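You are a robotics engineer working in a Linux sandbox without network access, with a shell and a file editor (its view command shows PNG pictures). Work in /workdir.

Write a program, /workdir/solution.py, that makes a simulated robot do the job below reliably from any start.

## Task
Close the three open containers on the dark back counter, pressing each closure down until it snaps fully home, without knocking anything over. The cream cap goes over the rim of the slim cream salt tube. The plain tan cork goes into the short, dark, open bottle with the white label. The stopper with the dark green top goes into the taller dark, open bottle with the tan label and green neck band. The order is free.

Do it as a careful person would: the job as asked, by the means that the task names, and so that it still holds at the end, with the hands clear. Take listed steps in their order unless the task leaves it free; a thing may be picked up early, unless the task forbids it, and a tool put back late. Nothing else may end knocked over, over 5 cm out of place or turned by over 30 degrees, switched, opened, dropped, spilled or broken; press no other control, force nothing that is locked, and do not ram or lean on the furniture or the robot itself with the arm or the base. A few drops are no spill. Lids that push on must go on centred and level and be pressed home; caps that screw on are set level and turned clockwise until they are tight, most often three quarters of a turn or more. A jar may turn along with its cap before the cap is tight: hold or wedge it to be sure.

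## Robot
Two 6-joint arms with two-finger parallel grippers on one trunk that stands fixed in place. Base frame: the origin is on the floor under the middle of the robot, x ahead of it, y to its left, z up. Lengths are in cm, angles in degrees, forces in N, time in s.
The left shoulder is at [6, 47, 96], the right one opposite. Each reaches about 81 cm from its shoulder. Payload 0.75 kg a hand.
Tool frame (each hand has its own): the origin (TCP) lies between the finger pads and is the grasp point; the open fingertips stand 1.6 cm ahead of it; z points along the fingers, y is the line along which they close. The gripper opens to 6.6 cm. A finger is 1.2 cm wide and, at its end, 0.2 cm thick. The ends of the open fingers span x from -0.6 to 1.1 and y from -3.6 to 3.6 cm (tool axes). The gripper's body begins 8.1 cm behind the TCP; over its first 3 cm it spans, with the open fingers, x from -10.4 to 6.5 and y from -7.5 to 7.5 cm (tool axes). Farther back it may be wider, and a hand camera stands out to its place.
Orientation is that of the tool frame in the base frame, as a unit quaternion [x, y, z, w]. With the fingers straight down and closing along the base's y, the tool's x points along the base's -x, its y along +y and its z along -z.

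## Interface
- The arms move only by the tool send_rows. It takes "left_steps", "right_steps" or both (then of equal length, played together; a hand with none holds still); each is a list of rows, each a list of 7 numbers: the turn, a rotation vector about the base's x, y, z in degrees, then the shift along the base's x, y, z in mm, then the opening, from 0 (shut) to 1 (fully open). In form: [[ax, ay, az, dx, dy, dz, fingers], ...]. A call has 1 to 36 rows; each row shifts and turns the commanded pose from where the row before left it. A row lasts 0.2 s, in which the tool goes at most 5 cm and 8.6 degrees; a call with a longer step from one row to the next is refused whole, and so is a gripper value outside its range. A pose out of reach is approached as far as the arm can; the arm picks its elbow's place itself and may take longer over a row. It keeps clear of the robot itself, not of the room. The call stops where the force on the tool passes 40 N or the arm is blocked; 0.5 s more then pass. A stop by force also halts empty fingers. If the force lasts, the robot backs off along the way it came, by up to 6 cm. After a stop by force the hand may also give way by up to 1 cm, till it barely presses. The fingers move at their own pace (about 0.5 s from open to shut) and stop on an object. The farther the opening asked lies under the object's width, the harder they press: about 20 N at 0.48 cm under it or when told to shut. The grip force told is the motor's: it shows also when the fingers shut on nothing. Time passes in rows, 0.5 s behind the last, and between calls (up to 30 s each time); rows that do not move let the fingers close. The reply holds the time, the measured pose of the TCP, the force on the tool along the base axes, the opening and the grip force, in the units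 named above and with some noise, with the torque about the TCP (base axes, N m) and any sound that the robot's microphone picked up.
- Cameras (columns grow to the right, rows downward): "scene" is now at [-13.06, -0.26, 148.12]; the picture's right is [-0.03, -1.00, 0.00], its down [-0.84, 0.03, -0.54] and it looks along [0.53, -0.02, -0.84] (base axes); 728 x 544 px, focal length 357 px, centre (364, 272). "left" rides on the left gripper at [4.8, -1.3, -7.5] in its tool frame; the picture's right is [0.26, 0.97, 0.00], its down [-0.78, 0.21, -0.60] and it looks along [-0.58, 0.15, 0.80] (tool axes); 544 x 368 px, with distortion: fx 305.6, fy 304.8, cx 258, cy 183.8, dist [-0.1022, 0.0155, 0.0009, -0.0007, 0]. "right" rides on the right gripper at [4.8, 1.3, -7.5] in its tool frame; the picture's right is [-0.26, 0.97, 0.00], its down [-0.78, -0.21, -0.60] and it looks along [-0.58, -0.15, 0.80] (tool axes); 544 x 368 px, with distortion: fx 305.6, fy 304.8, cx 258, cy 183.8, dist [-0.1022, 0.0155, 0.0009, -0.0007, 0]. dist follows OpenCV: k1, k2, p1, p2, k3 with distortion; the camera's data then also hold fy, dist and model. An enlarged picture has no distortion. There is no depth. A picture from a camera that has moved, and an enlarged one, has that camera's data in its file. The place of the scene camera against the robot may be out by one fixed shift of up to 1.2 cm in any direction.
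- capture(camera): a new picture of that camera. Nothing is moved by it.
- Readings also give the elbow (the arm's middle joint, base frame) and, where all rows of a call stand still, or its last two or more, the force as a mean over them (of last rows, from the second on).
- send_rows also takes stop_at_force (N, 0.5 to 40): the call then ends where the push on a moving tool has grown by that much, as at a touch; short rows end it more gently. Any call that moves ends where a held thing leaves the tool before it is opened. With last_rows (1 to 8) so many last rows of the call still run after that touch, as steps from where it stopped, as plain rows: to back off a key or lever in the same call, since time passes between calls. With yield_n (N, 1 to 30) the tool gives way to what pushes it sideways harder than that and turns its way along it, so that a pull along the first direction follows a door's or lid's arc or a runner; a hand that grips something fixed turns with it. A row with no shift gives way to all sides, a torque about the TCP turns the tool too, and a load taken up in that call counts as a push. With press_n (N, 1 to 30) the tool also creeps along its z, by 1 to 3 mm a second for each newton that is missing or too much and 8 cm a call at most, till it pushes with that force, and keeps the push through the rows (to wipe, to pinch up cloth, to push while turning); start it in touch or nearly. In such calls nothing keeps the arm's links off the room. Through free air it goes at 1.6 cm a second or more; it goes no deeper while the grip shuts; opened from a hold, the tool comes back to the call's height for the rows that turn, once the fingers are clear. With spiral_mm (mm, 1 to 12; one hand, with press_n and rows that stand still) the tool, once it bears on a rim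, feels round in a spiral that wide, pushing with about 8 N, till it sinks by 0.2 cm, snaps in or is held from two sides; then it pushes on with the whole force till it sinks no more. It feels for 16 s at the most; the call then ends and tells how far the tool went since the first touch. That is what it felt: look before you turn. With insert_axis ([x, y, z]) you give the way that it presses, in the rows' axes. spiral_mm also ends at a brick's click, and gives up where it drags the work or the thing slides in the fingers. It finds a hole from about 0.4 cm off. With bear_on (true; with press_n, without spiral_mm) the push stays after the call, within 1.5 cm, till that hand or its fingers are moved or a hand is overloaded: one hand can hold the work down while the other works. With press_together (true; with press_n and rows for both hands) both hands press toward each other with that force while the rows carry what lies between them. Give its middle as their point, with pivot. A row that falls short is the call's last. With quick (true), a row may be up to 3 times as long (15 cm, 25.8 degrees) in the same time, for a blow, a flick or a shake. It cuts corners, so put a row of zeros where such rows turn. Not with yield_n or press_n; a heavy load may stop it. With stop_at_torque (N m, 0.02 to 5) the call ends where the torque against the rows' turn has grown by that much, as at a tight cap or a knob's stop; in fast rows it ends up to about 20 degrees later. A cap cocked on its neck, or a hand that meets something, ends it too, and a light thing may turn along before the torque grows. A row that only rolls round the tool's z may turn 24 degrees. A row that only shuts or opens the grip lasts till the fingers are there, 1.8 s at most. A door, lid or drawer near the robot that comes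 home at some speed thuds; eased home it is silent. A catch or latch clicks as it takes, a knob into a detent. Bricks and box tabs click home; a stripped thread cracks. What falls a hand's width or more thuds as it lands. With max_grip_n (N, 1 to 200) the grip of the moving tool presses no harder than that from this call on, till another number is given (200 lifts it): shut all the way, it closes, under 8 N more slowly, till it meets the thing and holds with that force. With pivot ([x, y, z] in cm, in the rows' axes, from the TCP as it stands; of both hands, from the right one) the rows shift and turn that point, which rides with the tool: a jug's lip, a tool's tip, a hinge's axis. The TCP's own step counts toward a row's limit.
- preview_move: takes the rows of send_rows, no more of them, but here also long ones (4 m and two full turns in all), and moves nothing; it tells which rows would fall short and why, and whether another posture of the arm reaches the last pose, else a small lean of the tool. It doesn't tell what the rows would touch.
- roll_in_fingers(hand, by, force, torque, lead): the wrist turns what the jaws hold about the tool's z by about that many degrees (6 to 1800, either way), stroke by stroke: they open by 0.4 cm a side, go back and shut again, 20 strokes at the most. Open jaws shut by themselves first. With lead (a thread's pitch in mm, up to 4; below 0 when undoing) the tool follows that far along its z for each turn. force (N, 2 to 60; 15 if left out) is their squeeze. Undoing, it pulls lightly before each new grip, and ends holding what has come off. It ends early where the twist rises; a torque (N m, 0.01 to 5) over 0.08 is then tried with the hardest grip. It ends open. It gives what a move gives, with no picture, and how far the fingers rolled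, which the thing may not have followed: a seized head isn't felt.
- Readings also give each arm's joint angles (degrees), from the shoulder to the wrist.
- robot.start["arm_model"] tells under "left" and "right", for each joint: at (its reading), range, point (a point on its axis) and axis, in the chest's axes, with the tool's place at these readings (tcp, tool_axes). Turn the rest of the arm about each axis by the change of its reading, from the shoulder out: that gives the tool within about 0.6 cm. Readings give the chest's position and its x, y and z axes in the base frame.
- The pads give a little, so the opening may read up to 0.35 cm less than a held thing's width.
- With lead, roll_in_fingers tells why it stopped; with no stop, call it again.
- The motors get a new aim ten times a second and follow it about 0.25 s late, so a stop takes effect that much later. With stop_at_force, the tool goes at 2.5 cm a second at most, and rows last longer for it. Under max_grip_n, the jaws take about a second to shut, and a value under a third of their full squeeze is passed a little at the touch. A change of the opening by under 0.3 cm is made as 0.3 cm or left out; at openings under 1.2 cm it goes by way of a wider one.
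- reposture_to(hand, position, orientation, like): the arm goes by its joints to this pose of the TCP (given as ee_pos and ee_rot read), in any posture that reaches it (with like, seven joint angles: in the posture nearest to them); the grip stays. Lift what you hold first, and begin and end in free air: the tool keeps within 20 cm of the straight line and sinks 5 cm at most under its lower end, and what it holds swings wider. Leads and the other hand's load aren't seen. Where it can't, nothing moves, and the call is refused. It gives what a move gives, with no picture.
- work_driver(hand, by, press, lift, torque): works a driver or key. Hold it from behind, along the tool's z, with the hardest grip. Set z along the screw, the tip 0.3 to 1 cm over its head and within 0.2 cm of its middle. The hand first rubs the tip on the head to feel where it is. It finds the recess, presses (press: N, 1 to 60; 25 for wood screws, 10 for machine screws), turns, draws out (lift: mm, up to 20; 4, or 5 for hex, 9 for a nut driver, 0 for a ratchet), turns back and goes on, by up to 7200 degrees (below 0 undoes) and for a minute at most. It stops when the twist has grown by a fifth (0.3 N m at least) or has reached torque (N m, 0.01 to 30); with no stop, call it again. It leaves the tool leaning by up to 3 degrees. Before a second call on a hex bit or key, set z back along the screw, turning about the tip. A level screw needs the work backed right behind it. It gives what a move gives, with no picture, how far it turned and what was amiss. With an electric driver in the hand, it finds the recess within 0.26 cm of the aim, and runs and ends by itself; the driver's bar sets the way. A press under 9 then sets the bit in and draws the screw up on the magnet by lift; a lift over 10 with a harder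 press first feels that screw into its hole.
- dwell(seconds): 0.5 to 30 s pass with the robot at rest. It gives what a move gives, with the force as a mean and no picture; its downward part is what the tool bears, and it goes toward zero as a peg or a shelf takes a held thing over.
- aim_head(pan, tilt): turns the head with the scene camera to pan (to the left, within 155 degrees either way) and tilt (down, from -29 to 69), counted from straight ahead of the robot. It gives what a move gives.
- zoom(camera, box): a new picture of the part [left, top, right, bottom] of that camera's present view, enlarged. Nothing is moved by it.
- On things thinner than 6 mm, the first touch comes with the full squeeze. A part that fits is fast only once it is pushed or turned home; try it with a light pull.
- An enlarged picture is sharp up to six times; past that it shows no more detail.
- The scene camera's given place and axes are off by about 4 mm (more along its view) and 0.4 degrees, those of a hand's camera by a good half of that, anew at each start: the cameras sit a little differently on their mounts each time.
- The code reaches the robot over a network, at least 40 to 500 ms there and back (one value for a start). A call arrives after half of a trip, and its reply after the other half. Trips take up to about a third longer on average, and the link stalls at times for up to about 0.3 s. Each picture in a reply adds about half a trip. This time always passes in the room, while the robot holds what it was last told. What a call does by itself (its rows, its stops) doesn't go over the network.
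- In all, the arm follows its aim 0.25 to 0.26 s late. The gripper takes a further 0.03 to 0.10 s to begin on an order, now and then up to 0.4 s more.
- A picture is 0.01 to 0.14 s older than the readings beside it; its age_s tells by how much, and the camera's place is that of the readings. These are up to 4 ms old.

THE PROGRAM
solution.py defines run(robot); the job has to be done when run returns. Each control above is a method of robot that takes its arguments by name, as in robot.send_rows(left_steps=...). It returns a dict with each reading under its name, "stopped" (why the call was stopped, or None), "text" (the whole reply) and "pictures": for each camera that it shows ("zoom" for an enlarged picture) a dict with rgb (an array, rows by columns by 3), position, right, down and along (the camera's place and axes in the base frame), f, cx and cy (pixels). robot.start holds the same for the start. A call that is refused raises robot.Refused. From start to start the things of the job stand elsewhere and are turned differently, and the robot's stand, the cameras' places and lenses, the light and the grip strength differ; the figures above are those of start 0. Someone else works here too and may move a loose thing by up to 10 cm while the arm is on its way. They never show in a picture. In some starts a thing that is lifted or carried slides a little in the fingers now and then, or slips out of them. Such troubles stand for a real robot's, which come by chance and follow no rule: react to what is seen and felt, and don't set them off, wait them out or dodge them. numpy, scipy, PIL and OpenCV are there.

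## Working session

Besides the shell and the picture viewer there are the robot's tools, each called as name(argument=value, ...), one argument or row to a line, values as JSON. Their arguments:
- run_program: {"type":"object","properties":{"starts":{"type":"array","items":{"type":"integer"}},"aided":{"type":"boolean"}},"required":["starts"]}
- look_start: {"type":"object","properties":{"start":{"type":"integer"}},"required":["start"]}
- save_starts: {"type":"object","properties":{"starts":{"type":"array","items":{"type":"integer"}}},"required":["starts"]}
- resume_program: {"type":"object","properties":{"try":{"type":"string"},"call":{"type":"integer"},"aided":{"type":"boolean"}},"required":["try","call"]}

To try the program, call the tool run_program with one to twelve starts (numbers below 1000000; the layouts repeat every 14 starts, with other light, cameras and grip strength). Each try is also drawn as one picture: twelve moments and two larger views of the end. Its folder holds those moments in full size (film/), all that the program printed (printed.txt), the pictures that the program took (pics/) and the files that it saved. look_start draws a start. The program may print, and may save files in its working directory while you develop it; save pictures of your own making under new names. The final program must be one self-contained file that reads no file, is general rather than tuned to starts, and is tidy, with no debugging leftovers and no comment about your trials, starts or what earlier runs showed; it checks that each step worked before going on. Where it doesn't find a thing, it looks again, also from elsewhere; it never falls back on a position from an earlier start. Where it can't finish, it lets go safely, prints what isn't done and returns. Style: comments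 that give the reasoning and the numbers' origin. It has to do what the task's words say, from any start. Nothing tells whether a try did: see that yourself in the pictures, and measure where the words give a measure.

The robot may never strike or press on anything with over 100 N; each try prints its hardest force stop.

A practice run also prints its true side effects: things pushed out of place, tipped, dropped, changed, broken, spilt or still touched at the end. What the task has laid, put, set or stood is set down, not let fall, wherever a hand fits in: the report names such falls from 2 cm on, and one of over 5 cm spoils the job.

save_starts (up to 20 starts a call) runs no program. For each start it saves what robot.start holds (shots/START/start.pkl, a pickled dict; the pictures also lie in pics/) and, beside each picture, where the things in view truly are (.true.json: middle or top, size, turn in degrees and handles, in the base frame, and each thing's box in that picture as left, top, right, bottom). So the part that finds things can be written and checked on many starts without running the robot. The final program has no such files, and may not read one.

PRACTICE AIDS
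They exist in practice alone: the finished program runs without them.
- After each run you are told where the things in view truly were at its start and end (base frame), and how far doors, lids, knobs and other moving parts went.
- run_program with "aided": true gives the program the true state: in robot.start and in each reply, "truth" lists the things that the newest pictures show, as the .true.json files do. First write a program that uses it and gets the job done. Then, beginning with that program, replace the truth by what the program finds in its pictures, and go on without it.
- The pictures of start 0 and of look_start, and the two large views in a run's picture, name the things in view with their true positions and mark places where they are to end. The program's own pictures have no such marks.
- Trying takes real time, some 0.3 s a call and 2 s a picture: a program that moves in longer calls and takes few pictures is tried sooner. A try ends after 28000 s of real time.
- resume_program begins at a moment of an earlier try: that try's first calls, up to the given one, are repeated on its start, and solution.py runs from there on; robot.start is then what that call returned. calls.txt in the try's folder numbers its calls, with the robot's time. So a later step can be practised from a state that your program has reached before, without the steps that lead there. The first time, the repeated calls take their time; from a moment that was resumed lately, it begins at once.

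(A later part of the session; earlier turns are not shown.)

```bash
cd /workdir/dev && wc -l p*.py && cat build.py
```

```text
  348 p1_geo.py
  261 p2_vis.py
  330 p3_arm.py
  278 p4_scene.py
  261 p5_plan.py
  349 p6_task.py
   11 plot.py
 1838 total
import sys
final=len(sys.argv)>1
parts=[open(f'/workdir/dev/{f}.py').read().strip('\n') for f in ('p1_geo','p2_vis','p3_arm','p4_scene','p5_plan','p6_task')]
src='\n\n\n'.join(parts)+'\n'
if final: src=''.join(l for l in src.splitlines(True) if not l.rstrip().endswith('#D'))
else: src+='\nrun2=run\n'+open('/workdir/dev/dbg.py').read()
open('/workdir/solution.py','w').write(src);compile(src,'s','exec');print(len(src.splitlines()),'lines')
```

```bash
cd /workdir/dev && cat p5_plan.py
```

```text
# ---------------------------------------------------------------- planning

BARRED = 100.0  # the cost of a pose that cannot be taken
TURNING = 1 / 300  # and of a degree of spin in the wrist
STAND_OFF = 6.0  # routes end this far above their goal; the hand may sag by 2 cm of it
HIGH = 104.0  # a TCP this high carries a closure over every bottle
BEARINGS = range(-180, 180, 12)
# The hand leans at most this far either way, with 2.5 cm between its body and the counter.
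LEAN_BACK, LEAN_FORTH = -34, 44
# How far under its top a closure is pinched: as low as leaves the fingers clear of the
# bottle's rim or of the counter, so that it can slide a little and still be held.
PINCH = {"cork": 0.8, "stopper": 0.9, "cap": 0.95}
PUSHER = np.array([0.7, 0, 1.6])  # the lowest corner of the shut fingertips on a leaning hand


def end_on(axis, axes):
    """Whether fingers with these axes close along a closure's axis instead of across it."""
    return abs(axis @ axes[:, 1]) > 0.7


def grasp_pose(closure, axes):
    """The fingers' ends reach just past the point that they pinch, and a little farther round
    a lying closure, which could else be squeezed out."""
    point = closure.at_height(closure.shape.height - PINCH[closure.name])
    if end_on(closure.pose.z, axes):
        point = closure.middle
    past = 0.55 if closure.lying else 0.25
    return Pose(point + past * axes[:, 2] - axes @ Gripper.TIP, axes)


def push_pose(closure, axes):
    return Pose(closure.top - axes @ PUSHER, axes)


def upright_pose(grip, axes, foot):
    """The tool pose, near these axes, that stands the held closure upright on the point foot."""
    axes = turned(swing(axes @ grip.z, UP)) @ axes
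    return Pose(foot - axes @ grip.p, axes)


def stand_off(pose):
    """Up, and back along the fingers, which keeps the goal in the hand camera's picture."""
    return pose.moved(STAND_OFF * (UP + pose.z * [1, 1, 0] / min(pose.z[2], -0.6)))


def upright_tilt(grip):
    """The tilt of the hand at which a closure in this grip is upright."""
    return np.degrees(np.arctan2(-grip.z[0], -grip.z[2]))


def resting_tilt(grip):
    """The tilt at which to put down a closure in this grip, after a cost. It should stand,
    or else lie flat; from halfway between it would tumble."""
    tilts = np.arange(LEAN_BACK, LEAN_FORTH + 1, 2)
    leans = angle([tool_axes(0, tilt) @ grip.z for tilt in tilts], UP)
    costs = np.where(leans < 18, leans / 6, 12 + abs(leans - 85) / 3) + abs(tilts - 10) / 30
    return min(zip(costs, tilts))


def wide_gap(closure):
    return 2 * closure.shape.radius + 2.4


def repeats(pose, earlier):
    """How many of the earlier poses this one resembles."""
    return sum(ramp(np.degrees(norm(pose.way_to(other)[1])), 50, 15)
               for other in earlier if norm(other.p - pose.p) < 12)


def cheapest(options):
    return min(options, key=lambda option: option[0], default=(BARRED, None))


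class Planner:
    """Weighs poses and routes of one arm, at work on the named closure, against the scene as
    it was last seen. The methods named best_ give a cost and a tool pose."""

    def __init__(self, scene, arm, name=None):
        self.scene, self.arm = scene, arm
        self.other, = (a for a in scene.arms if a is not arm)
        self.closure, self.container = scene.things.get(name), scene.things.get(PAIRS.get(name))
        self.others = [t for t in scene.things.values() if t not in (self.closure, arm.held)]
        self.solid = np.vstack([t.skin() for t in self.others] + [scene.cooler + COOLER])
        self.gap = wide_gap(self.closure) if self.closure else arm.gap
        self.retakes = {}  # costs that have been worked out already, by place and bearing

    def posture(self, pose):
        return Posture(self.arm.shoulder, pose)

    def risk(self, pose, room=3.0):
        """Grows as the arm is strained, or has less than that much room (cm) about it."""
        scene, posture = self.scene, self.posture(pose)
        strain = posture.strain()
        if strain >= 1:
            return BARRED
        hand, corners = Gripper(pose, self.gap), pose.world(Gripper.CORNERS)
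        free = min(hand.distance(self.solid).min(),
                   posture.distance(self.solid).min(), self.other.distance(corners).min() - 2,
                   corners[1:, 2].min() - COUNTER_Z, box_distance(corners, *DECK).min())
        if self.arm.held and room > 3:
            free = min(free, norm(self.solid - pose.world(self.arm.grip.p)).min() - 1.5)
        # The clutter's hull is only a guess, so it gets a wider berth than the known things.
        crowding = ramp(scene.clutter.query(corners, distance_upper_bound=8)[0], 8, 0) ** 2
        if free < 0.5 or crowding.mean() > 0.5 or (
                scene.wary and crowding.max() > 0.1 and any(hand.distance(scene.glassware) < 2.5)):
            return BARRED
        return (strain ** 2 + 6 * ramp(free, room, 0.5) ** 2 + 4 * crowding.max() ** 2
                + 5 * crowding.mean() + 5 * repeats(pose, self.arm.bumps))

    def blindness(self, pose, thing, point):
        """The shares of a ring round the point that the hand's and the head's camera miss."""
        ring = point + 1.5 * circle(8)
        others = [t for t in self.others if t is not thing and t.distance(ring).min() < 15]
        hand = [Gripper(pose, 2 * self.closure.shape.radius), self.posture(pose)]
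        shares = []
        for eye, bodies in ((pose @ self.arm.mount).p, others), (self.scene.head.pose.p, hand + others):
            seen = ring
            for body in bodies:
                seen = seen[in_sight(seen, eye, body.distance, 0.2)]
            shares.append(1 - len(seen) / len(ring))
        return shares

    def stand_cost(self, pose):
        """Glare, shade and friction depend on the bearing, so one that has failed is shunned."""
        return (max(self.risk(pose), self.risk(stand_off(pose)))
                + 1.5 * repeats(pose, self.scene.mishaps))

    def pick_cost(self, pose):
        cost = self.stand_cost(pose)
        if cost < BARRED:
            cost += 2 * self.blindness(pose, self.closure, self.closure.middle)[0]
        return cost + self.turning(pose)

    def place_cost(self, pose):
        cost, mouth = self.stand_cost(pose), self.container.top
        if cost < BARRED:
            hand, head = self.blindness(pose, self.container, mouth)
            # Two views from alike directions tell little about the distance along them.
            rays = unit([(pose @ self.arm.mount).p, self.scene.head.pose.p] - mouth)
            cost += 2 * hand ** 2 + 2 * head ** 2 + 0.7 * ramp(angle(*rays), 45, 10)
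        return cost

    def turning(self, pose):
        return TURNING * abs(self.posture(pose).spin - self.arm.posture.spin)

    def grasps(self):
        """Grips on the closure, each with the tool poses that give it."""
        axis = self.closure.pose.z
        square = heading(axis) + np.c_[0:360:90]
        for tilt in (10, 20, 30, 40) if axis[2] > 0.7 else np.linspace(LEAN_BACK, LEAN_FORTH, 9):
            for yaws in square if self.closure.lying else [BEARINGS]:
                poses = [grasp_pose(self.closure, tool_axes(yaw, tilt)) for yaw in yaws]
                yield poses[0].inv() @ self.closure.pose, poses

    def places(self, grip):
        """Costs and tool poses for putting a closure in this grip on its container. A tilt of
        about 22 degrees shows the hand's camera most of the mouth, and one over 60 none of it."""
        tilt, mouth = upright_tilt(grip), self.container.top
        if end_on(grip.z, np.eye(3)) or not -92 < tilt < 62:
            return []
        poses = [upright_pose(grip, tool_axes(yaw, tilt), mouth) for yaw in BEARINGS]
        cost = min(((tilt - 22) / 25) ** 2, abs(tilt) / 15)
        return [(cost + self.place_cost(pose), pose) for pose in poses]

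    def retake_cost(self, closure):
        """Of a closure that has been put down. If it lies, only a hand that leans fully over
        its top can stand it up."""
        cost = 5 * ramp(norm(self.solid - closure.middle).min(), 9, 2) ** 2
        if closure.lying:
            along = heading(closure.pose.z)
            key = (*np.rint(closure.middle[:2]), round(along / 12))
            if key not in self.retakes:
                grasps = tool_axes(along, LEAN_BACK), tool_axes(along + 180, LEAN_FORTH)
                self.retakes[key] = min(self.stand_cost(grasp_pose(closure, g)) for g in grasps)
            cost += min(self.retakes[key], 20)
        return cost

    def rests(self, grip):
        """Costs and tool poses for putting a closure in this grip down on the counter: where
        one first stood, or farther from the counter's edge."""
        (cost, tilt), name, options = resting_tilt(grip), self.closure.name, []
        spots = [spot + [x, 0, 0] for spot in self.scene.spots.values() for x in (0, 7)]
        for spot, yaw in itertools.product(spots, BEARINGS[::2]):
            pose = Pose([0, 0, 0], tool_axes(yaw, tilt))
            pose.p = Thing(name, pose @ grip).way_onto(spot)
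            if (risk := self.stand_cost(pose)) < BARRED:
                options.append((cost + risk + self.retake_cost(Thing(name, pose @ grip)), pose))
        return options

    def best_grasp(self, ends):
        """For taking the closure, in view of the ends (places or rests) that a grip allows."""
        options = []
        for grip, poses in self.grasps():
            picks = [(cost, pose) for pose in poses if (cost := self.pick_cost(pose)) < BARRED]
            after = picks and [(cost, self.posture(pose).spin) for cost, pose in ends(grip)]
            for cost, pose in picks if after else ():
                spin = self.posture(pose).spin
                cost += min(then + TURNING * abs(spin - there) for then, there in after)
                options.append((cost, pose))
        return cheapest(options)

    def best_end(self, ends):
        return cheapest((cost + self.turning(pose), pose) for cost, pose in ends(self.arm.grip))

    def best_pick(self):
        return self.best_grasp(self.places)

    def best_place(self):
        return self.best_end(self.places)

    def best_recovery(self):
        return self.best_grasp(self.rests)

    def best_rest(self):
        return self.best_end(self.rests)

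    def best_push(self):
        """For pressing on a closure with the fingertips, as steeply as may be."""
        poses = [push_pose(self.closure, tool_axes(yaw, tilt))
                 for tilt in (8, 20, 35) for yaw in BEARINGS]
        return cheapest((self.pick_cost(p) + 3 * (1 + p.z[2]), p) for p in poses)

    def leg_cost(self, start, end):
        """The mean risk, taken every 3 cm, times the length in metres."""
        shift, turn = start.way_to(end)
        length = norm(shift) + 10 * norm(turn)  # the hand's corners lie 10 cm off its axis
        count = int(length / 3) + 1
        total = 0.0
        for share in (np.arange(count) + 1) / count:
            total += 0.2 + self.risk(start.moved(share * shift, share * turn), 5)
            if total > BARRED:
                return BARRED * min(length, 1)
        return total / count * length / 100

    def crossing(self, a, b):
        """The poses from a to b; the long way round if the short one meets the wrist's stop."""
        short = a.toward(b, 0.5)
        long = short.moved(0, np.pi * UP)
        spin = (self.posture(a).spin + self.posture(b).spin) / 2
        if abs(self.posture(short).spin - spin) < abs(self.posture(long).spin - spin):
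            return [a, b]
        return [a, long, b]

    def route(self, goal, floor=0):
        """The cost and the poses of the best way up, across (above floor if possible) and
        down. Far out, the arm reaches high only if it also draws back."""
        start, ends = self.arm.pose, []
        for end in (start, goal):
            back = unit((self.arm.shoulder - end.p) * [1, 1, 0])
            tops = [end.moved(rise * UP) for rise in range(5, 31, 5)]
            tops += [end.moved(rise * (UP + 0.4 * back)) for rise in range(10, 31, 5)]
            ends.append([(self.leg_cost(end, top) + 0.03 * max(0, floor - top.p[2]), top)
                         for top in [end] + [top for top in tops if top.p[2] < HIGH + 8]])
        best = np.inf, None
        for (up, a), (down, b) in sorted(itertools.product(*ends), key=lambda e: e[0][0] + e[1][0]):
            if up + down < best[0]:
                poses = self.crossing(a, b)
                cost = up + down + sum(self.leg_cost(*leg) for leg in itertools.pairwise(poses))
                best = cheapest([best, (cost, [start, *poses, goal])])
        dbg(1, 'route %.1f' % (100 * best[0]), *[p.p.round(0) for p in best[1]])  #D
        return best
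```

```bash
cd /workdir/dev && cat p6_task.py
```

```text
# ----------------------------------------------------------------- the job

class Job:
    def __init__(self, robot):
        self.link = Link(robot)
        self.scene = Scene(self.link)
        self.things = self.scene.things
        self.snapped = set()
        self.goal = None  # the tool pose that the present step works toward
        ROBOT.scene = self.scene  #D

    def attempt(self, step, *arguments):
        """Take a step, and tell whether it worked."""
        try:
            step(*arguments)
        except (Setback, ValueError, cv2.error) as setback:  # the last two: a view shows too little
            print(f"Setback: {setback}")
            dbg(0, 'SETBACK', setback, '' if isinstance(setback, Setback) else 'ERROR ' + __import__('traceback').format_exc())  #D
            if self.goal:
                self.scene.mishaps.append(self.goal)
            self.goal = None
            return False
        return True

    def still_open(self):
        """A closure rests 1 mm short of home till it snaps, so the sound counts as well."""
        return [name for name in PAIRS
                if name not in self.snapped or self.scene.depth(name) < HOME - 0.3]

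    # Looking round

    @staticmethod
    def park_pose(arm):
        """Higher than the bottles, out of the head's view, and facing the work."""
        return Pose([23, 26 * arm.side, HIGH + 2], tool_axes(-50 * arm.side, 0))

    def begin(self):
        scene = self.scene
        for arm in scene.arms:
            arm.go(self.park_pose(arm))
        views = [camera.overview() for camera in scene.cameras]
        for name in SHAPES:
            scene.find(name, views[:1], standing)
        scene.calibrate(views)
        scene.find_cooler()
        scene.map_clutter(views[0])
        if scene.missing():
            self.survey()

    def survey(self):
        """Draw both hands back and see where everything is."""
        scene = self.scene
        for arm in scene.arms:
            self.park(arm)
        views = [camera.overview() for camera in scene.cameras]
        scene.update(views)
        scene.map_clutter(views[0])
        for arm in scene.arms:
            self.attempt(self.search, arm)
            self.park(arm)

    def search(self, arm):
        """Look for what is missing from over the counter, behind what hides it from the head:
        across it, toward its back, and out to this arm's side."""
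        for x, y, yaw in (38, 14, -90), (30, 8, 0), (34, 2, 90):
            planner = Planner(self.scene, arm)
            pose = Pose([x, y * arm.side, HIGH], tool_axes(yaw * arm.side, 0))
            if self.scene.missing() and planner.risk(pose) < 1.5 and self.travel(planner, pose):
                dbg(0, 'SEARCH', arm.name, self.scene.missing())  #D
                views = [arm.overview()]
                for name in self.scene.missing():
                    self.scene.find(name, views)

    # Getting about

    def travel(self, planner, goal):
        """Go to the goal, looking round every 12 cm or 45 degrees. Stops and gives False if
        there is no clear way or something has been moved."""
        cost, poses = planner.route(goal)
        if cost >= BARRED:
            dbg(0, 'NOWAY')  #D
            self.scene.mishaps.append(goal)
            return False
        for start, end in itertools.pairwise(poses):
            shift, turn = start.way_to(end)
            count = int(np.ceil(max(norm(shift) / 12, np.degrees(norm(turn)) / 45) - 0.01))
            for k in range(count):
                planner.arm.go(start.toward(end, (k + 1) / count))
                if not self.scene.watch(planner.arm, planner.closure):
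                    return False
        return True

    def approach(self, arm, name, best):
        """Stand off from the pose that the Planner method best picks, and give that pose."""
        for _ in range(8):
            planner = Planner(self.scene, arm, name)
            cost, self.goal = best(planner)
            dbg(0, best.__name__[5:].upper(), name, arm.name, '%.2f' % cost, self.goal and yt(self.goal.R))  #D
            if cost >= BARRED:
                raise Setback(f"the {arm.name} hand has no room to work on the {name}")
            if self.travel(planner, stand_off(self.goal)):
                return self.goal
        raise Setback(f"the {arm.name} hand finds no clear way")

    def rise(self, arm):
        """Go straight up, clear of whatever the fingers are at."""
        if not arm.held and arm.opening == 0 and arm.gap > 0.5:
            arm.set_gap(min(arm.gap + 2, arm.OPEN))
        tip = arm.pose.world(Gripper.TIP)
        free = [t.distance(tip) for t in self.things.values() if t is not arm.held]
        if min(free + [tip[2] - COUNTER_Z]) < 5:
            arm.move(STAND_OFF * UP, np.zeros(3), 1.0)

    def park(self, arm):
        """The way is not watched, so it goes high over anything that may have been moved."""
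        if norm(arm.pose.p - self.park_pose(arm).p) > 4:
            self.rise(arm)
            for pose in Planner(self.scene, arm).route(self.park_pose(arm), HIGH)[1][1:]:
                arm.go(pose)
            if not arm.held:
                arm.set_gap(arm.OPEN)

    # Taking a closure up and putting it down

    def sight_closure(self, arm, closure):
        view = arm.look(closure.middle, 5)
        seen = self.scene.align(arm, view, 1.0, slack(0.4, 0.5))
        if closure not in seen:
            raise Setback(f"the {closure.name} is not under the hand")
        self.scene.fit(view, closure, 0.3, play(closure))
        dbg(1, 'pick look', closure.middle, closure.pose.z, true(closure.name)); shot('pick', view, self.scene.sights(view))  #D

    def pick(self, arm, name, best):
        axes = self.approach(arm, name, best).R
        if self.things[name].lean > 45:  # just how it lies shows only from close by
            self.scene.inspect(arm, self.things[name], resting(name))
            axes = self.approach(arm, name, best).R
        closure = self.things[name]

        def aim():
            return grasp_pose(closure, axes).world(Gripper.TIP)

        arm.set_gap(wide_gap(closure))
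        self.sight_closure(arm, closure)
        arm.go(arm.above(grasp_pose(closure, axes), 2.5), 1.0)
        self.sight_closure(arm, closure)
        for hover in (1.4, 0.12, 0.12, 0.12):
            free = arm.lower(Gripper.TIP, aim(), 0.15, hover)
            self.sight_closure(arm, closure)
            miss = norm(arm.pose.world(Gripper.TIP) - aim())
            if miss < 0.3 or not free:
                break
        dbg(1, 'pick miss', arm.pose.world(Gripper.TIP) - aim())  #D
        if miss > 0.55:  # half a finger's width
            raise Setback(f"the fingers did not get round the {name}")
        arm.set_gap(0)
        dbg(1, 'gap', arm.gap)  #D
        width = closure.shape.height if end_on(closure.pose.z, axes) else 2 * closure.shape.radius
        if abs(arm.gap + 0.15 - width) > 0.35:  # the pads give up to 0.35 cm
            self.let_go(arm, closure)
            raise Setback(f"the fingers missed the {name}")
        arm.held = closure
        arm.learn()
        arm.grip.p[1] -= arm.pose.local(closure.middle)[1]  # the jaws centre it
        self.rise(arm)
        self.sight_grip(arm)

    def sight_grip(self, arm):
        """See how the closure sits in the fingers, where it may have slid or swivelled."""
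        closure, tip = arm.held, Pose(Gripper.TIP)
        view = arm.look(closure.middle, 3.5)
        for swivel in np.radians([0, 15, -15, 30, -30]):
            closure.pose = arm.pose @ tip.moved(0, [0, swivel, 0]) @ tip.inv() @ arm.grip
            for reach in 1.2, 0.3:
                self.scene.fit(view, closure, reach, slack(0.3, 4))
            dbg(1, 'held %.2f' % self.scene.sight(view, closure).support(), arm.grip.p, arm.grip.z, arm.pose.local(closure.pose.p), closure.pose.z @ arm.pose.R, '%.1f' % closure.lean, true(closure.name)); shot('held', view, [self.scene.sight(view, closure)])  #D
            if self.scene.sight(view, closure).support() > 0.62:  # a good fit has over 0.75
                return arm.learn()
        arm.carry()
        raise Setback(f"the {closure.name} sits badly in the fingers")

    def let_go(self, arm, closure):
        """On the counter, a closure may then settle any way up, so it has to be found anew."""
        arm.held = None
        if self.scene.depth(closure.name) < STARTED:
            del self.things[closure.name]
        arm.set_gap(wide_gap(closure))

    def put_down(self, arm):
        """Lower the held closure till the counter bears it with about 5 N."""
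        closure = arm.held
        goal = self.approach(arm, closure.name, Planner.best_rest)
        arm.go(arm.above(goal, 3), 1.0)
        low = arm.pose.local(closure.lowest())
        arm.lower(low, goal.world(low), 0.3, 0.7)
        arm.press(low, 1.3, arm.drag + 5)
        self.let_go(arm, closure)

    # Closing a container

    def fit_mouth(self, arm, container, near, far, reach):
        """Fit the held closure against its container in a view of the hand and one of the
        head. Tells whether both bear the result out."""
        scene, closure = self.scene, arm.held
        scene.fit(near, closure, reach, slack(0.2, 2))
        scene.fit(far, container, reach, play(container))
        arm.learn()
        for span in reach, 0.25:
            # The glass has outlines within its outline, so from the hand alone it fits at more
            # than one distance. Hence all shifts of the hand are tried on both views together.
            shifts = cube(span, 0.08)
            scores = -0.03 * norm(shifts / span) ** 2
            for view, thing, sign in (near, container, -1), (far, closure, 1):
                sight = scene.sight(view, thing)
                if len(sight.points):
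                    scores += scan(sight, sign * shifts, 0.06) * ramp(len(sight.points), 5, 50)
            arm.pose = arm.pose.moved(shifts[scores.argmax()])
            arm.carry()
            sights = [scene.sight(v, t) for v in (near, far) for t in (container, closure)]
            refine(sights, {arm: slack(0.2, 0.7), closure: slack(0.2, 2),
                            container: slack([0.1, 0.1, 0], 0)}, 0.12)
            arm.learn()
        self.last = sights  #D
        dbg(1, 'mouth', *['%.2f/%d' % (s.support(), len(s.points)) for s in sights], 'st', closure.pose.p - container.top, 'lean%.1f' % closure.lean, 'grip', arm.grip.p, 'err', arm.shift_error); shot('mh', near, sights); shot('ms', far, sights)  #D
        # A closure shows over 0.8 of its outline, or 0.65 against a dark background from
        # afar; the faint glass, over 0.55. A fit that is 2 mm off shows about 0.3.
        return (sights[0].support() > 0.45 and sights[1].support() > 0.7
                and (sights[3].support() > 0.55 or len(sights[3].points) < 25))

    def sight_mouth(self, arm, container, reach):
        middle = (container.top + arm.held.middle) / 2
        radius = 2.7 + norm(container.top - middle)
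        views = arm.look(middle, radius), self.scene.head.look(middle, radius + 1)
        if not any(self.fit_mouth(arm, container, *views, r) for r in (reach, 1.2)):
            raise Setback(f"the {arm.held.name} is not clearly seen over its container")
        if wrong_way_round(self.scene.sight(views[1], arm.held)):
            arm.grip = arm.grip @ Pose(arm.held.shape.height * UP, np.diag([1, -1, -1]))
            arm.carry()
            raise Setback("the cap is upside down")

    def enter(self, arm):
        """Get the held closure started on its container. The fit has 0.5 mm of play and the
        hand strays by as much, so it may land on the rim. Sliding it from there would tip the
        container along, so it is lifted and aimed again."""
        name = arm.held.name
        axes = self.approach(arm, name, Planner.best_place).R
        container = self.things[PAIRS[name]]
        self.sight_grip(arm)
        self.sight_mouth(arm, container, 1.2)
        arm.go(arm.above(upright_pose(arm.grip, axes, container.top), 2.8), 1.0)
        self.sight_mouth(arm, container, 0.8)
        arm.go_on(arm.above(upright_pose(arm.grip, axes, container.top), 1.5))
        arm.lower(arm.grip.p, container.top, 0.15, 0.8)
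        for _ in range(5):
            self.sight_mouth(arm, container, 0.5)
            if arm.held.lean > 6:  # it has turned in the fingers, and would jam
                break
            if self.scene.depth(name) > STARTED or arm.drop_in(arm.grip.p, container.top):
                self.sight_mouth(arm, container, 0.5)
                off = norm((arm.held.pose.p - container.top)[:2])
                if self.scene.depth(name) > STARTED and off < 0.7:  # the tube may lean along
                    dbg(0, 'IN', name)  #D
                    return
                break
            dbg(0, 'RIM', name)  #D
        raise Setback(f"the {name} would not go on")

    def put_on(self, arm, name):
        self.pick(arm, name, Planner.best_pick)
        closure = arm.held
        for _ in range(4):
            if self.attempt(self.enter, arm) or self.link.snapped:
                # Past 25 N the closure would only slide in the fingers.
                self.attempt(arm.press, arm.grip.p, HOME - self.scene.depth(name) + 0.5, 25)
                dbg(0, 'PRESSED', name, self.link.snapped, '%.2f' % self.scene.depth(name))  #D
                self.let_go(arm, closure)
            if not arm.held:
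                return
            self.rise(arm)

    def recover(self, arm, name):
        """Put a badly lying closure elsewhere; one on its head gets as far as its side."""
        self.pick(arm, name, Planner.best_recovery)
        self.put_down(arm)

    def push(self, arm, name):
        """Press a closure home with the shut fingertips: a tight one slides in a grip."""
        axes = self.approach(arm, name, Planner.best_push).R
        closure = self.things[name]
        self.sight_closure(arm, closure)
        arm.go(arm.above(push_pose(closure, axes), 2.8), 1.0)
        self.sight_closure(arm, closure)
        arm.lower(PUSHER, closure.top, 0.15, 1.0)
        self.sight_closure(arm, closure)
        arm.set_gap(0)
        arm.lower(PUSHER, closure.top, 0.1, 0.3)
        if norm((arm.pose.world(PUSHER) - closure.top)[:2]) > 0.5:
            raise Setback(f"the fingers are not over the {name}")
        arm.press(PUSHER, HOME - self.scene.depth(name) + 1.2, 36)  # the arm stops itself at 40 N
        dbg(0, 'PRESSED', name, self.link.snapped, '%.2f' % (self.things[PAIRS[name]].top[2] + closure.shape.height - arm.pose.world(PUSHER)[2]))  #D

    def advance(self, name, wary):
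        """Take the next step with this closure, by the hand that is better placed for it."""
        if name not in self.things or PAIRS[name] not in self.things:
            raise Setback(f"the {name} or its container is not in sight")
        # A hand that leans far over to a fallen closure could sweep a glass down. For an upright
        # one it leans little, so there a shadow mistaken for a glass need not bar it for good.
        self.scene.wary = wary or self.things[name].lean > 45
        ways = [(Planner.best_pick, self.put_on), (Planner.best_recovery, self.recover)]
        if self.scene.depth(name) > STARTED:
            ways = [(Planner.best_push, self.push)]
        for best, step in ways:
            cost, arm = cheapest((best(Planner(self.scene, arm, name))[0], arm)
                                 for arm in self.scene.arms if not arm.held)
            if cost < BARRED:
                return step(arm, name)
        raise Setback(f"neither hand can get at the {name}")

    def tidy(self):
        """Leave both hands empty and drawn back, and the scene freshly seen."""
        for _ in range(4):
            for arm in self.scene.arms:
                if arm.held and self.attempt(self.rise, arm):
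                    self.attempt(self.put_down, arm)
            if self.attempt(self.survey) and not any(arm.held for arm in self.scene.arms):
                return

    def work(self):
        """Each closure gets 8 rounds; a fall on its head uses three, and a push one more."""
        rounds = dict.fromkeys(PAIRS, 8)
        if not self.attempt(self.begin):
            self.attempt(self.begin)
        while names := [name for name in self.still_open() if rounds[name] > 0]:
            name = max(names, key=rounds.get)
            rounds[name] -= 1 if name in self.things else 3
            self.link.snapped = False
            self.attempt(self.advance, name, rounds[name] > 4)
            if self.link.snapped:
                self.snapped.add(name)
            self.tidy()


def run(robot):
    job = Job(robot)
    job.work()
    for name in job.still_open():
        print(f"Not done: the {name} is not snapped home on its container.")
    if not job.still_open():
        print("All three closures have snapped home.")
```

```bash
cd /workdir/dev && cat p1_geo.py
```

```text
import itertools

import cv2
import numpy as np
from scipy.spatial import KDTree
from scipy.spatial.transform import Rotation

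UP = np.array([0.0, 0.0, 1.0])
COUNTER_Z = 74.0  # height of the counter top above the floor
MIDDLE = np.array([41.0, 0.0, COUNTER_Z])  # of the part of the counter that the arms reach


# ---------------------------------------------------------------- geometry

def unit(v):
    v = np.asarray(v, float)
    return v / np.maximum(np.linalg.norm(v, axis=-1, keepdims=True), 1e-12)


def norm(v):
    return np.linalg.norm(v, axis=-1)


def lattice(*axes):
    return np.stack(np.meshgrid(*axes, indexing="ij"), -1).astype(float)


def cube(reach, step):
    steps = step * np.arange(-round(reach / step), round(reach / step) + 1)
    return lattice(steps, steps, steps).reshape(-1, 3)


def circle(count):
    angles = np.arange(count) * 2 * np.pi / count
    return np.c_[np.cos(angles), np.sin(angles), 0 * angles]


def filled(low, high, step):
    """Points all through a box."""
    return lattice(*[np.linspace(a, b, int((b - a) / step) + 1)
                     for a, b in zip(low, high)]).reshape(-1, 3)


def turned(rotvec):
    return cv2.Rodrigues(np.asarray(rotvec, float))[0]


def about_up(degrees):
    return turned(UP * np.radians(degrees))


def turn_of(matrix):
    return Rotation.from_matrix(matrix).as_rotvec()


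def angle(a, b):
    """Between two unit vectors, in degrees."""
    return np.degrees(np.arccos(np.clip(np.dot(a, b), -1, 1)))


def heading(v):
    return np.degrees(np.arctan2(v[1], v[0]))


def swing(a, b):
    """Rotation vector of the shortest turn from direction a to direction b."""
    axis = np.cross(a, b)
    return unit(axis) * np.arctan2(norm(axis), np.dot(a, b))


class Pose:
    """A rigid placement: origin p, and axes as the columns of R."""

    def __init__(self, p, R=None):
        self.p = np.array(p, float)
        self.R = np.eye(3) if R is None else np.array(R, float)

    def __matmul__(self, other):
        return Pose(self.world(other.p), self.R @ other.R)

    @property
    def z(self):
        return self.R[:, 2]

    def world(self, x):
        return np.asarray(x) @ self.R.T + self.p

    def local(self, x):
        return (np.asarray(x) - self.p) @ self.R

    def inv(self):
        return Pose(-self.p @ self.R, self.R.T)

    def moved(self, shift, turn=(0, 0, 0)):
        """Shifted, and turned about its own origin, both in the outer frame's axes."""
        return Pose(self.p + shift, turned(turn) @ self.R)

    def way_to(self, other):
        return other.p - self.p, turn_of(other.R @ self.R.T)

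    def toward(self, other, share):
        shift, turn = self.way_to(other)
        return self.moved(share * shift, share * turn)


def box_distance(x, low, high):
    out = np.maximum(np.asarray(low) - x, x - np.asarray(high))
    return norm(np.maximum(out, 0)) + np.minimum(out.max(-1), 0)


def rod_distance(x, a, b):
    share = np.clip((x - a) @ (b - a) / np.dot(b - a, b - a), 0, 1)
    return norm(x - a - share[..., None] * (b - a))


def in_sight(points, eye, distance, margin):
    """Which points' rays to the eye miss a body, given by its distance function."""
    ray = unit(eye - points)
    end = norm(eye - points) - 3.5  # the last stretch lies in the camera's own housing
    run = np.full(len(points), 0.1)
    free = np.ones(len(points), bool)
    while True:
        live = np.flatnonzero(free & (run < end))
        if not len(live):
            return free
        d = distance(points[live] + run[live, None] * ray[live])
        free[live] = d > margin
        run[live] += np.maximum(0.7 * d, 0.15)


class Shape:
    """A solid of revolution about z, standing on z = 0.

    The rows run from the foot up the outside and over the top. Each holds a radius, a
    height, whether that circle shows as a line even off the outline, and the paint of
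    the band up to the next row.
    """

    def __init__(self, *rows):
        r, h, self.crease, self.paint = zip(*rows)
        self.r, self.h = np.array(r, float), np.array(h, float)
        self.normal = unit(np.c_[np.diff(self.h), -np.diff(self.r)])
        self.radius, self.height = self.r.max(), self.h.max()
        self.outside = slice(np.flatnonzero(self.h == 0)[-1], self.h.argmax() + 1)

    def radius_at(self, h):
        return np.interp(h, self.h[self.outside], self.r[self.outside])

    def distance(self, x):
        h = x[..., 2]
        side = np.hypot(x[..., 0], x[..., 1]) - self.radius_at(h)
        end = np.maximum(-h, h - self.height)
        return np.where((side > 0) & (end > 0), np.hypot(side, end), np.maximum(side, end))

    def ring(self, i, share, angles):
        """Points at the given angles, that share of the way along band i."""
        r = self.r[i] + share * (self.r[i + 1] - self.r[i])
        h = self.h[i] + share * (self.h[i + 1] - self.h[i])
        return np.stack(np.broadcast_arrays(r * np.cos(angles), r * np.sin(angles), h), -1)

    def shares(self, i, step):
        length = np.hypot(self.r[i + 1] - self.r[i], self.h[i + 1] - self.h[i])
        count = max(1, int(length / step))
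        return (np.arange(count) + 0.5) / count

    def edges(self, eye, step):
        """Points and tangents of the outline and the creases, as seen from the eye."""
        bearing = np.arctan2(eye[1], eye[0])
        # Band i faces the eye where a[i] * cos(angle - bearing) + b[i] is positive.
        a = self.normal[:, 0] * np.hypot(eye[0], eye[1])
        b = self.normal[:, 1] * (eye[2] - self.h[:-1]) - self.normal[:, 0] * self.r[:-1]
        points, tangents = [], []
        for i in range(len(a)):
            if abs(b[i]) < a[i]:
                for side in bearing + np.array([1, -1]) * np.arccos(-b[i] / a[i]):
                    points.append(self.ring(i, self.shares(i, step), side))
                    tangents.append(unit(points[-1] - self.ring(i, 0.0, side)))
            if i > 0:
                count = 2 * max(4, int(np.pi * self.r[i] / step))
                angles = (np.arange(count) + 0.5) * 2 * np.pi / count
                below, above = (a[j] * np.cos(angles) + b[j] > 0 for j in (i - 1, i))
                angles = bearing + angles[below | above if self.crease[i] else below ^ above]
                points.append(self.ring(i, 0.0, angles))
                tangents.append(np.c_[-np.sin(angles), np.cos(angles), 0 * angles])
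        points, tangents = np.vstack(points), np.vstack(tangents)
        seen = in_sight(points, eye, self.distance, -0.01)
        return points[seen], tangents[seen]

    def patches(self, eye, step):
        """Points of the painted surface that face the eye, and their paints."""
        points, paints = [], []
        for i, (out, up) in enumerate(self.normal):
            for share in self.shares(i, step) if self.paint[i] else ():
                count = max(6, int(2 * np.pi * self.ring(i, share, 0.0)[0] / step))
                angles = np.arange(count) * 2 * np.pi / count
                ring = self.ring(i, share, angles)
                normals = np.c_[out * np.cos(angles), out * np.sin(angles), 0 * angles + up]
                points.append(ring[(normals * unit(eye - ring)).sum(1) > 0.25])
                paints += [self.paint[i]] * len(points[-1])
        points = np.vstack(points)
        seen = in_sight(points, eye, self.distance, -0.01)
        return points[seen], np.array(paints, int)[seen]


# Paints, numbered by their channel in View.features (0 and 1 hold the edges).
PLAIN, CREAM, CORK, GREEN, GLASS = 0, 2, 3, 4, 5

# Profiles, measured by fitting outlines to enlarged pictures from several sides.
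SHAPES = {
    "tall": Shape((0, 0, 0, PLAIN), (2.99, 0, 0, PLAIN), (3.12, 0.4, 0, GLASS),
                  (3.12, 12.38, 0, GLASS), (2.8, 13.48, 0, GLASS), (2.1, 14.41, 0, GLASS),
                  (1.4, 15.18, 0, GLASS), (1.25, 15.68, 0, GLASS), (1.25, 18.0, 0, PLAIN),
                  (1.289, 18.04, 1, GREEN), (1.289, 20.92, 1, PLAIN), (1.24, 21.0, 0, PLAIN),
                  (0.936, 21.0, 1, PLAIN), (0.936, 18, 0, PLAIN)),
    "short": Shape((0, 0, 0, PLAIN), (3.35, 0, 0, PLAIN), (3.39, 0.4, 0, GLASS),
                   (3.39, 11.17, 0, GLASS), (3.2, 12.17, 0, GLASS), (2.6, 12.81, 0, GLASS),
                   (1.5, 13.14, 0, GLASS), (1.25, 13.52, 0, GLASS), (1.25, 16.15, 1, PLAIN),
                   (0.939, 16.15, 1, PLAIN), (0.939, 13, 0, PLAIN)),
    "tube": Shape((0, 0, 0, PLAIN), (1.207, 0, 0, CREAM), (1.207, 8.78, 0, PLAIN),
                  (1.1, 8.78, 0, PLAIN), (1.1, 0.2, 0, PLAIN)),
    "cork": Shape((0, 0, 0, CORK), (0.89, 0, 0, CORK), (0.935, 1.65, 0, PLAIN),
                  (1.19, 1.65, 0, CORK), (1.19, 2.84, 0, PLAIN), (1.1, 2.99, 0, CORK),
                  (0, 2.99, 0, PLAIN)),
    "stopper": Shape((0, 0, 0, CORK), (0.89, 0, 0, CORK), (0.935, 1.67, 0, PLAIN),
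                     (1.422, 1.67, 0, GREEN), (1.422, 2.88, 0, PLAIN), (1.27, 3.0, 0, GREEN),
                     (0, 3.0, 0, PLAIN)),
    "cap": Shape((0, 1.8, 0, PLAIN), (1.25, 1.8, 0, PLAIN), (1.25, 0, 0, CREAM),
                 (1.464, 0, 0, CREAM), (1.464, 1.87, 0, PLAIN), (1.42, 1.94, 0, CREAM),
                 (0, 1.94, 0, PLAIN)),
}


class Thing:
    """A closure or a container; its pose is that of the middle of its foot."""

    def __init__(self, name, pose):
        self.name, self.shape, self.pose = name, SHAPES[name], pose

    def at_height(self, h):
        return self.pose.world(UP * h)

    @property
    def middle(self):
        return self.at_height(self.shape.height / 2)

    @property
    def top(self):
        return self.at_height(self.shape.height)

    @property
    def lean(self):
        return angle(self.pose.z, UP)

    @property
    def lying(self):
        return 45 < self.lean < 135

    def distance(self, x):
        return self.shape.distance(self.pose.local(x))

    def skin(self):
        """Points all over the outside, at most 2 cm apart."""
        heights = np.linspace(0, self.shape.height, int(self.shape.height / 1.5) + 2)
        rings = [self.shape.radius_at(h) * circle(12) + h * UP for h in heights]
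        return self.pose.world(np.vstack(rings))

    def lowest(self):
        return min(self.skin(), key=lambda point: point[2])

    def way_onto(self, spot):
        """The shift that rests it, turned as it is, on that spot."""
        return spot - np.r_[self.middle[:2], self.lowest()[2]]

    def edges(self, eye, step):
        return self.shape.edges(self.pose.local(eye), step)

    def patches(self, eye):
        return self.shape.patches(self.pose.local(eye), 0.25 * self.shape.radius)


class Gripper:
    """The hand's solid in the tool frame, from its data sheet and pictures of its outline."""

    TIP = np.array([0.3, 0.0, 1.6])  # midway between the fingers' ends
    BOXES = (((-2.7, -7.5, -11.2), (2.2, 7.5, -7.6)),     # finger rail
             ((2.0, -2.6, -9.2), (6.5, 2.6, -6.8)),       # hand camera
             ((-10.6, -2.6, -13.5), (-2.5, 2.6, -8.1)),   # bracket opposite the camera
             ((-3.3, -3.3, -23.0), (3.3, 3.3, -11.0)))    # wrist
    CORNERS = np.vstack([TIP] + [lattice(*np.linspace(*box, 3).T).reshape(-1, 3) for box in BOXES])

    def __init__(self, pose, gap):
        self.pose, self.gap = pose, gap

    @property
    def top(self):
        return self.pose.p

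    @staticmethod
    def section(back):
        """A finger's x from, x to, y from and y to (y from its end's inner edge) that far
        back from its end. It tapers, and toes in so that only the end touches."""
        return (np.maximum(-0.2 - 0.36 * back, -2.7), 0.8 + 0.2 * back,
                0.1 * back, np.minimum(0.15 + 0.433 * back, 2.8))

    def distance(self, x):
        x = self.pose.local(x)
        f = np.stack([x[..., 0], abs(x[..., 1]) - self.gap / 2, x[..., 2]], -1)
        back = self.TIP[2] - f[..., 2]
        x0, x1, y0, y1 = self.section(np.clip(back, 0, 7))
        taper = 0.92 * np.max([x0 - f[..., 0], f[..., 0] - x1, y0 - f[..., 1],
                               f[..., 1] - y1, -back, back - 7], 0)
        root = box_distance(f, (-2.7, 0.55, -8.1), (2.8, 2.8, -3.9))
        return np.min([taper, root] + [box_distance(x, *box) for box in self.BOXES], 0)

    def edges(self, eye, step):
        """The three edges of each finger's last 3 cm that outline it for its own camera."""
        lines = []
        back = np.arange(0.1, 3, step)
        x0, x1, y0, y1 = self.section(back)
        across = np.arange(-0.1, 0.75, step / 2)
        for side in (1, -1):
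            lines += [np.c_[x0, side * (self.gap / 2 + y0), self.TIP[2] - back],
                      np.c_[x1, side * (self.gap / 2 + y1), self.TIP[2] - back],
                      np.c_[across, 0 * across + side * self.gap / 2, 0 * across + self.TIP[2]]]
        return np.vstack(lines), np.vstack([unit(np.gradient(line, axis=0)) for line in lines])

    def patches(self, eye):
        """None: the fingers' grey is too like the counter."""
        return np.zeros((0, 3)), np.zeros(0, int)


# The robot's own deck, as far out as the arm's controller keeps the hand from it.
DECK = (-50, -70, 0), (18, 70, 83)
# The wine cooler at the counter's right end, from the point of the floor under its door's left
# edge. It was measured in pictures from several places, and is given 1 cm to spare.
COOLER = np.vstack([filled(*box, 2.5) for box in (
    ((-1, -38, 78), (-1, 1, 121)),         # door
    ((-1, 1, 78), (19, 1, 121)),           # side
    ((-4.5, -3.5, 91), (-4.5, -1, 108)),   # handle
    ((10, 0, 123), (10, 70, 126)))])       # edge of the shelf that runs on over the counter


def cooler_frame(out):
    """Points round the middle of the door's black frame, or that far (cm) out from it."""
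    along, side = np.linspace(-0.9, 0.9, 25), np.ones(25)
    square = np.vstack([np.c_[along, side], np.c_[along, -side],
                        np.c_[side, along], np.c_[-side, along]])
    return np.c_[np.zeros(len(square)), [-19.3, 97.6] + square * np.add([17.5, 20.4], out)]
```

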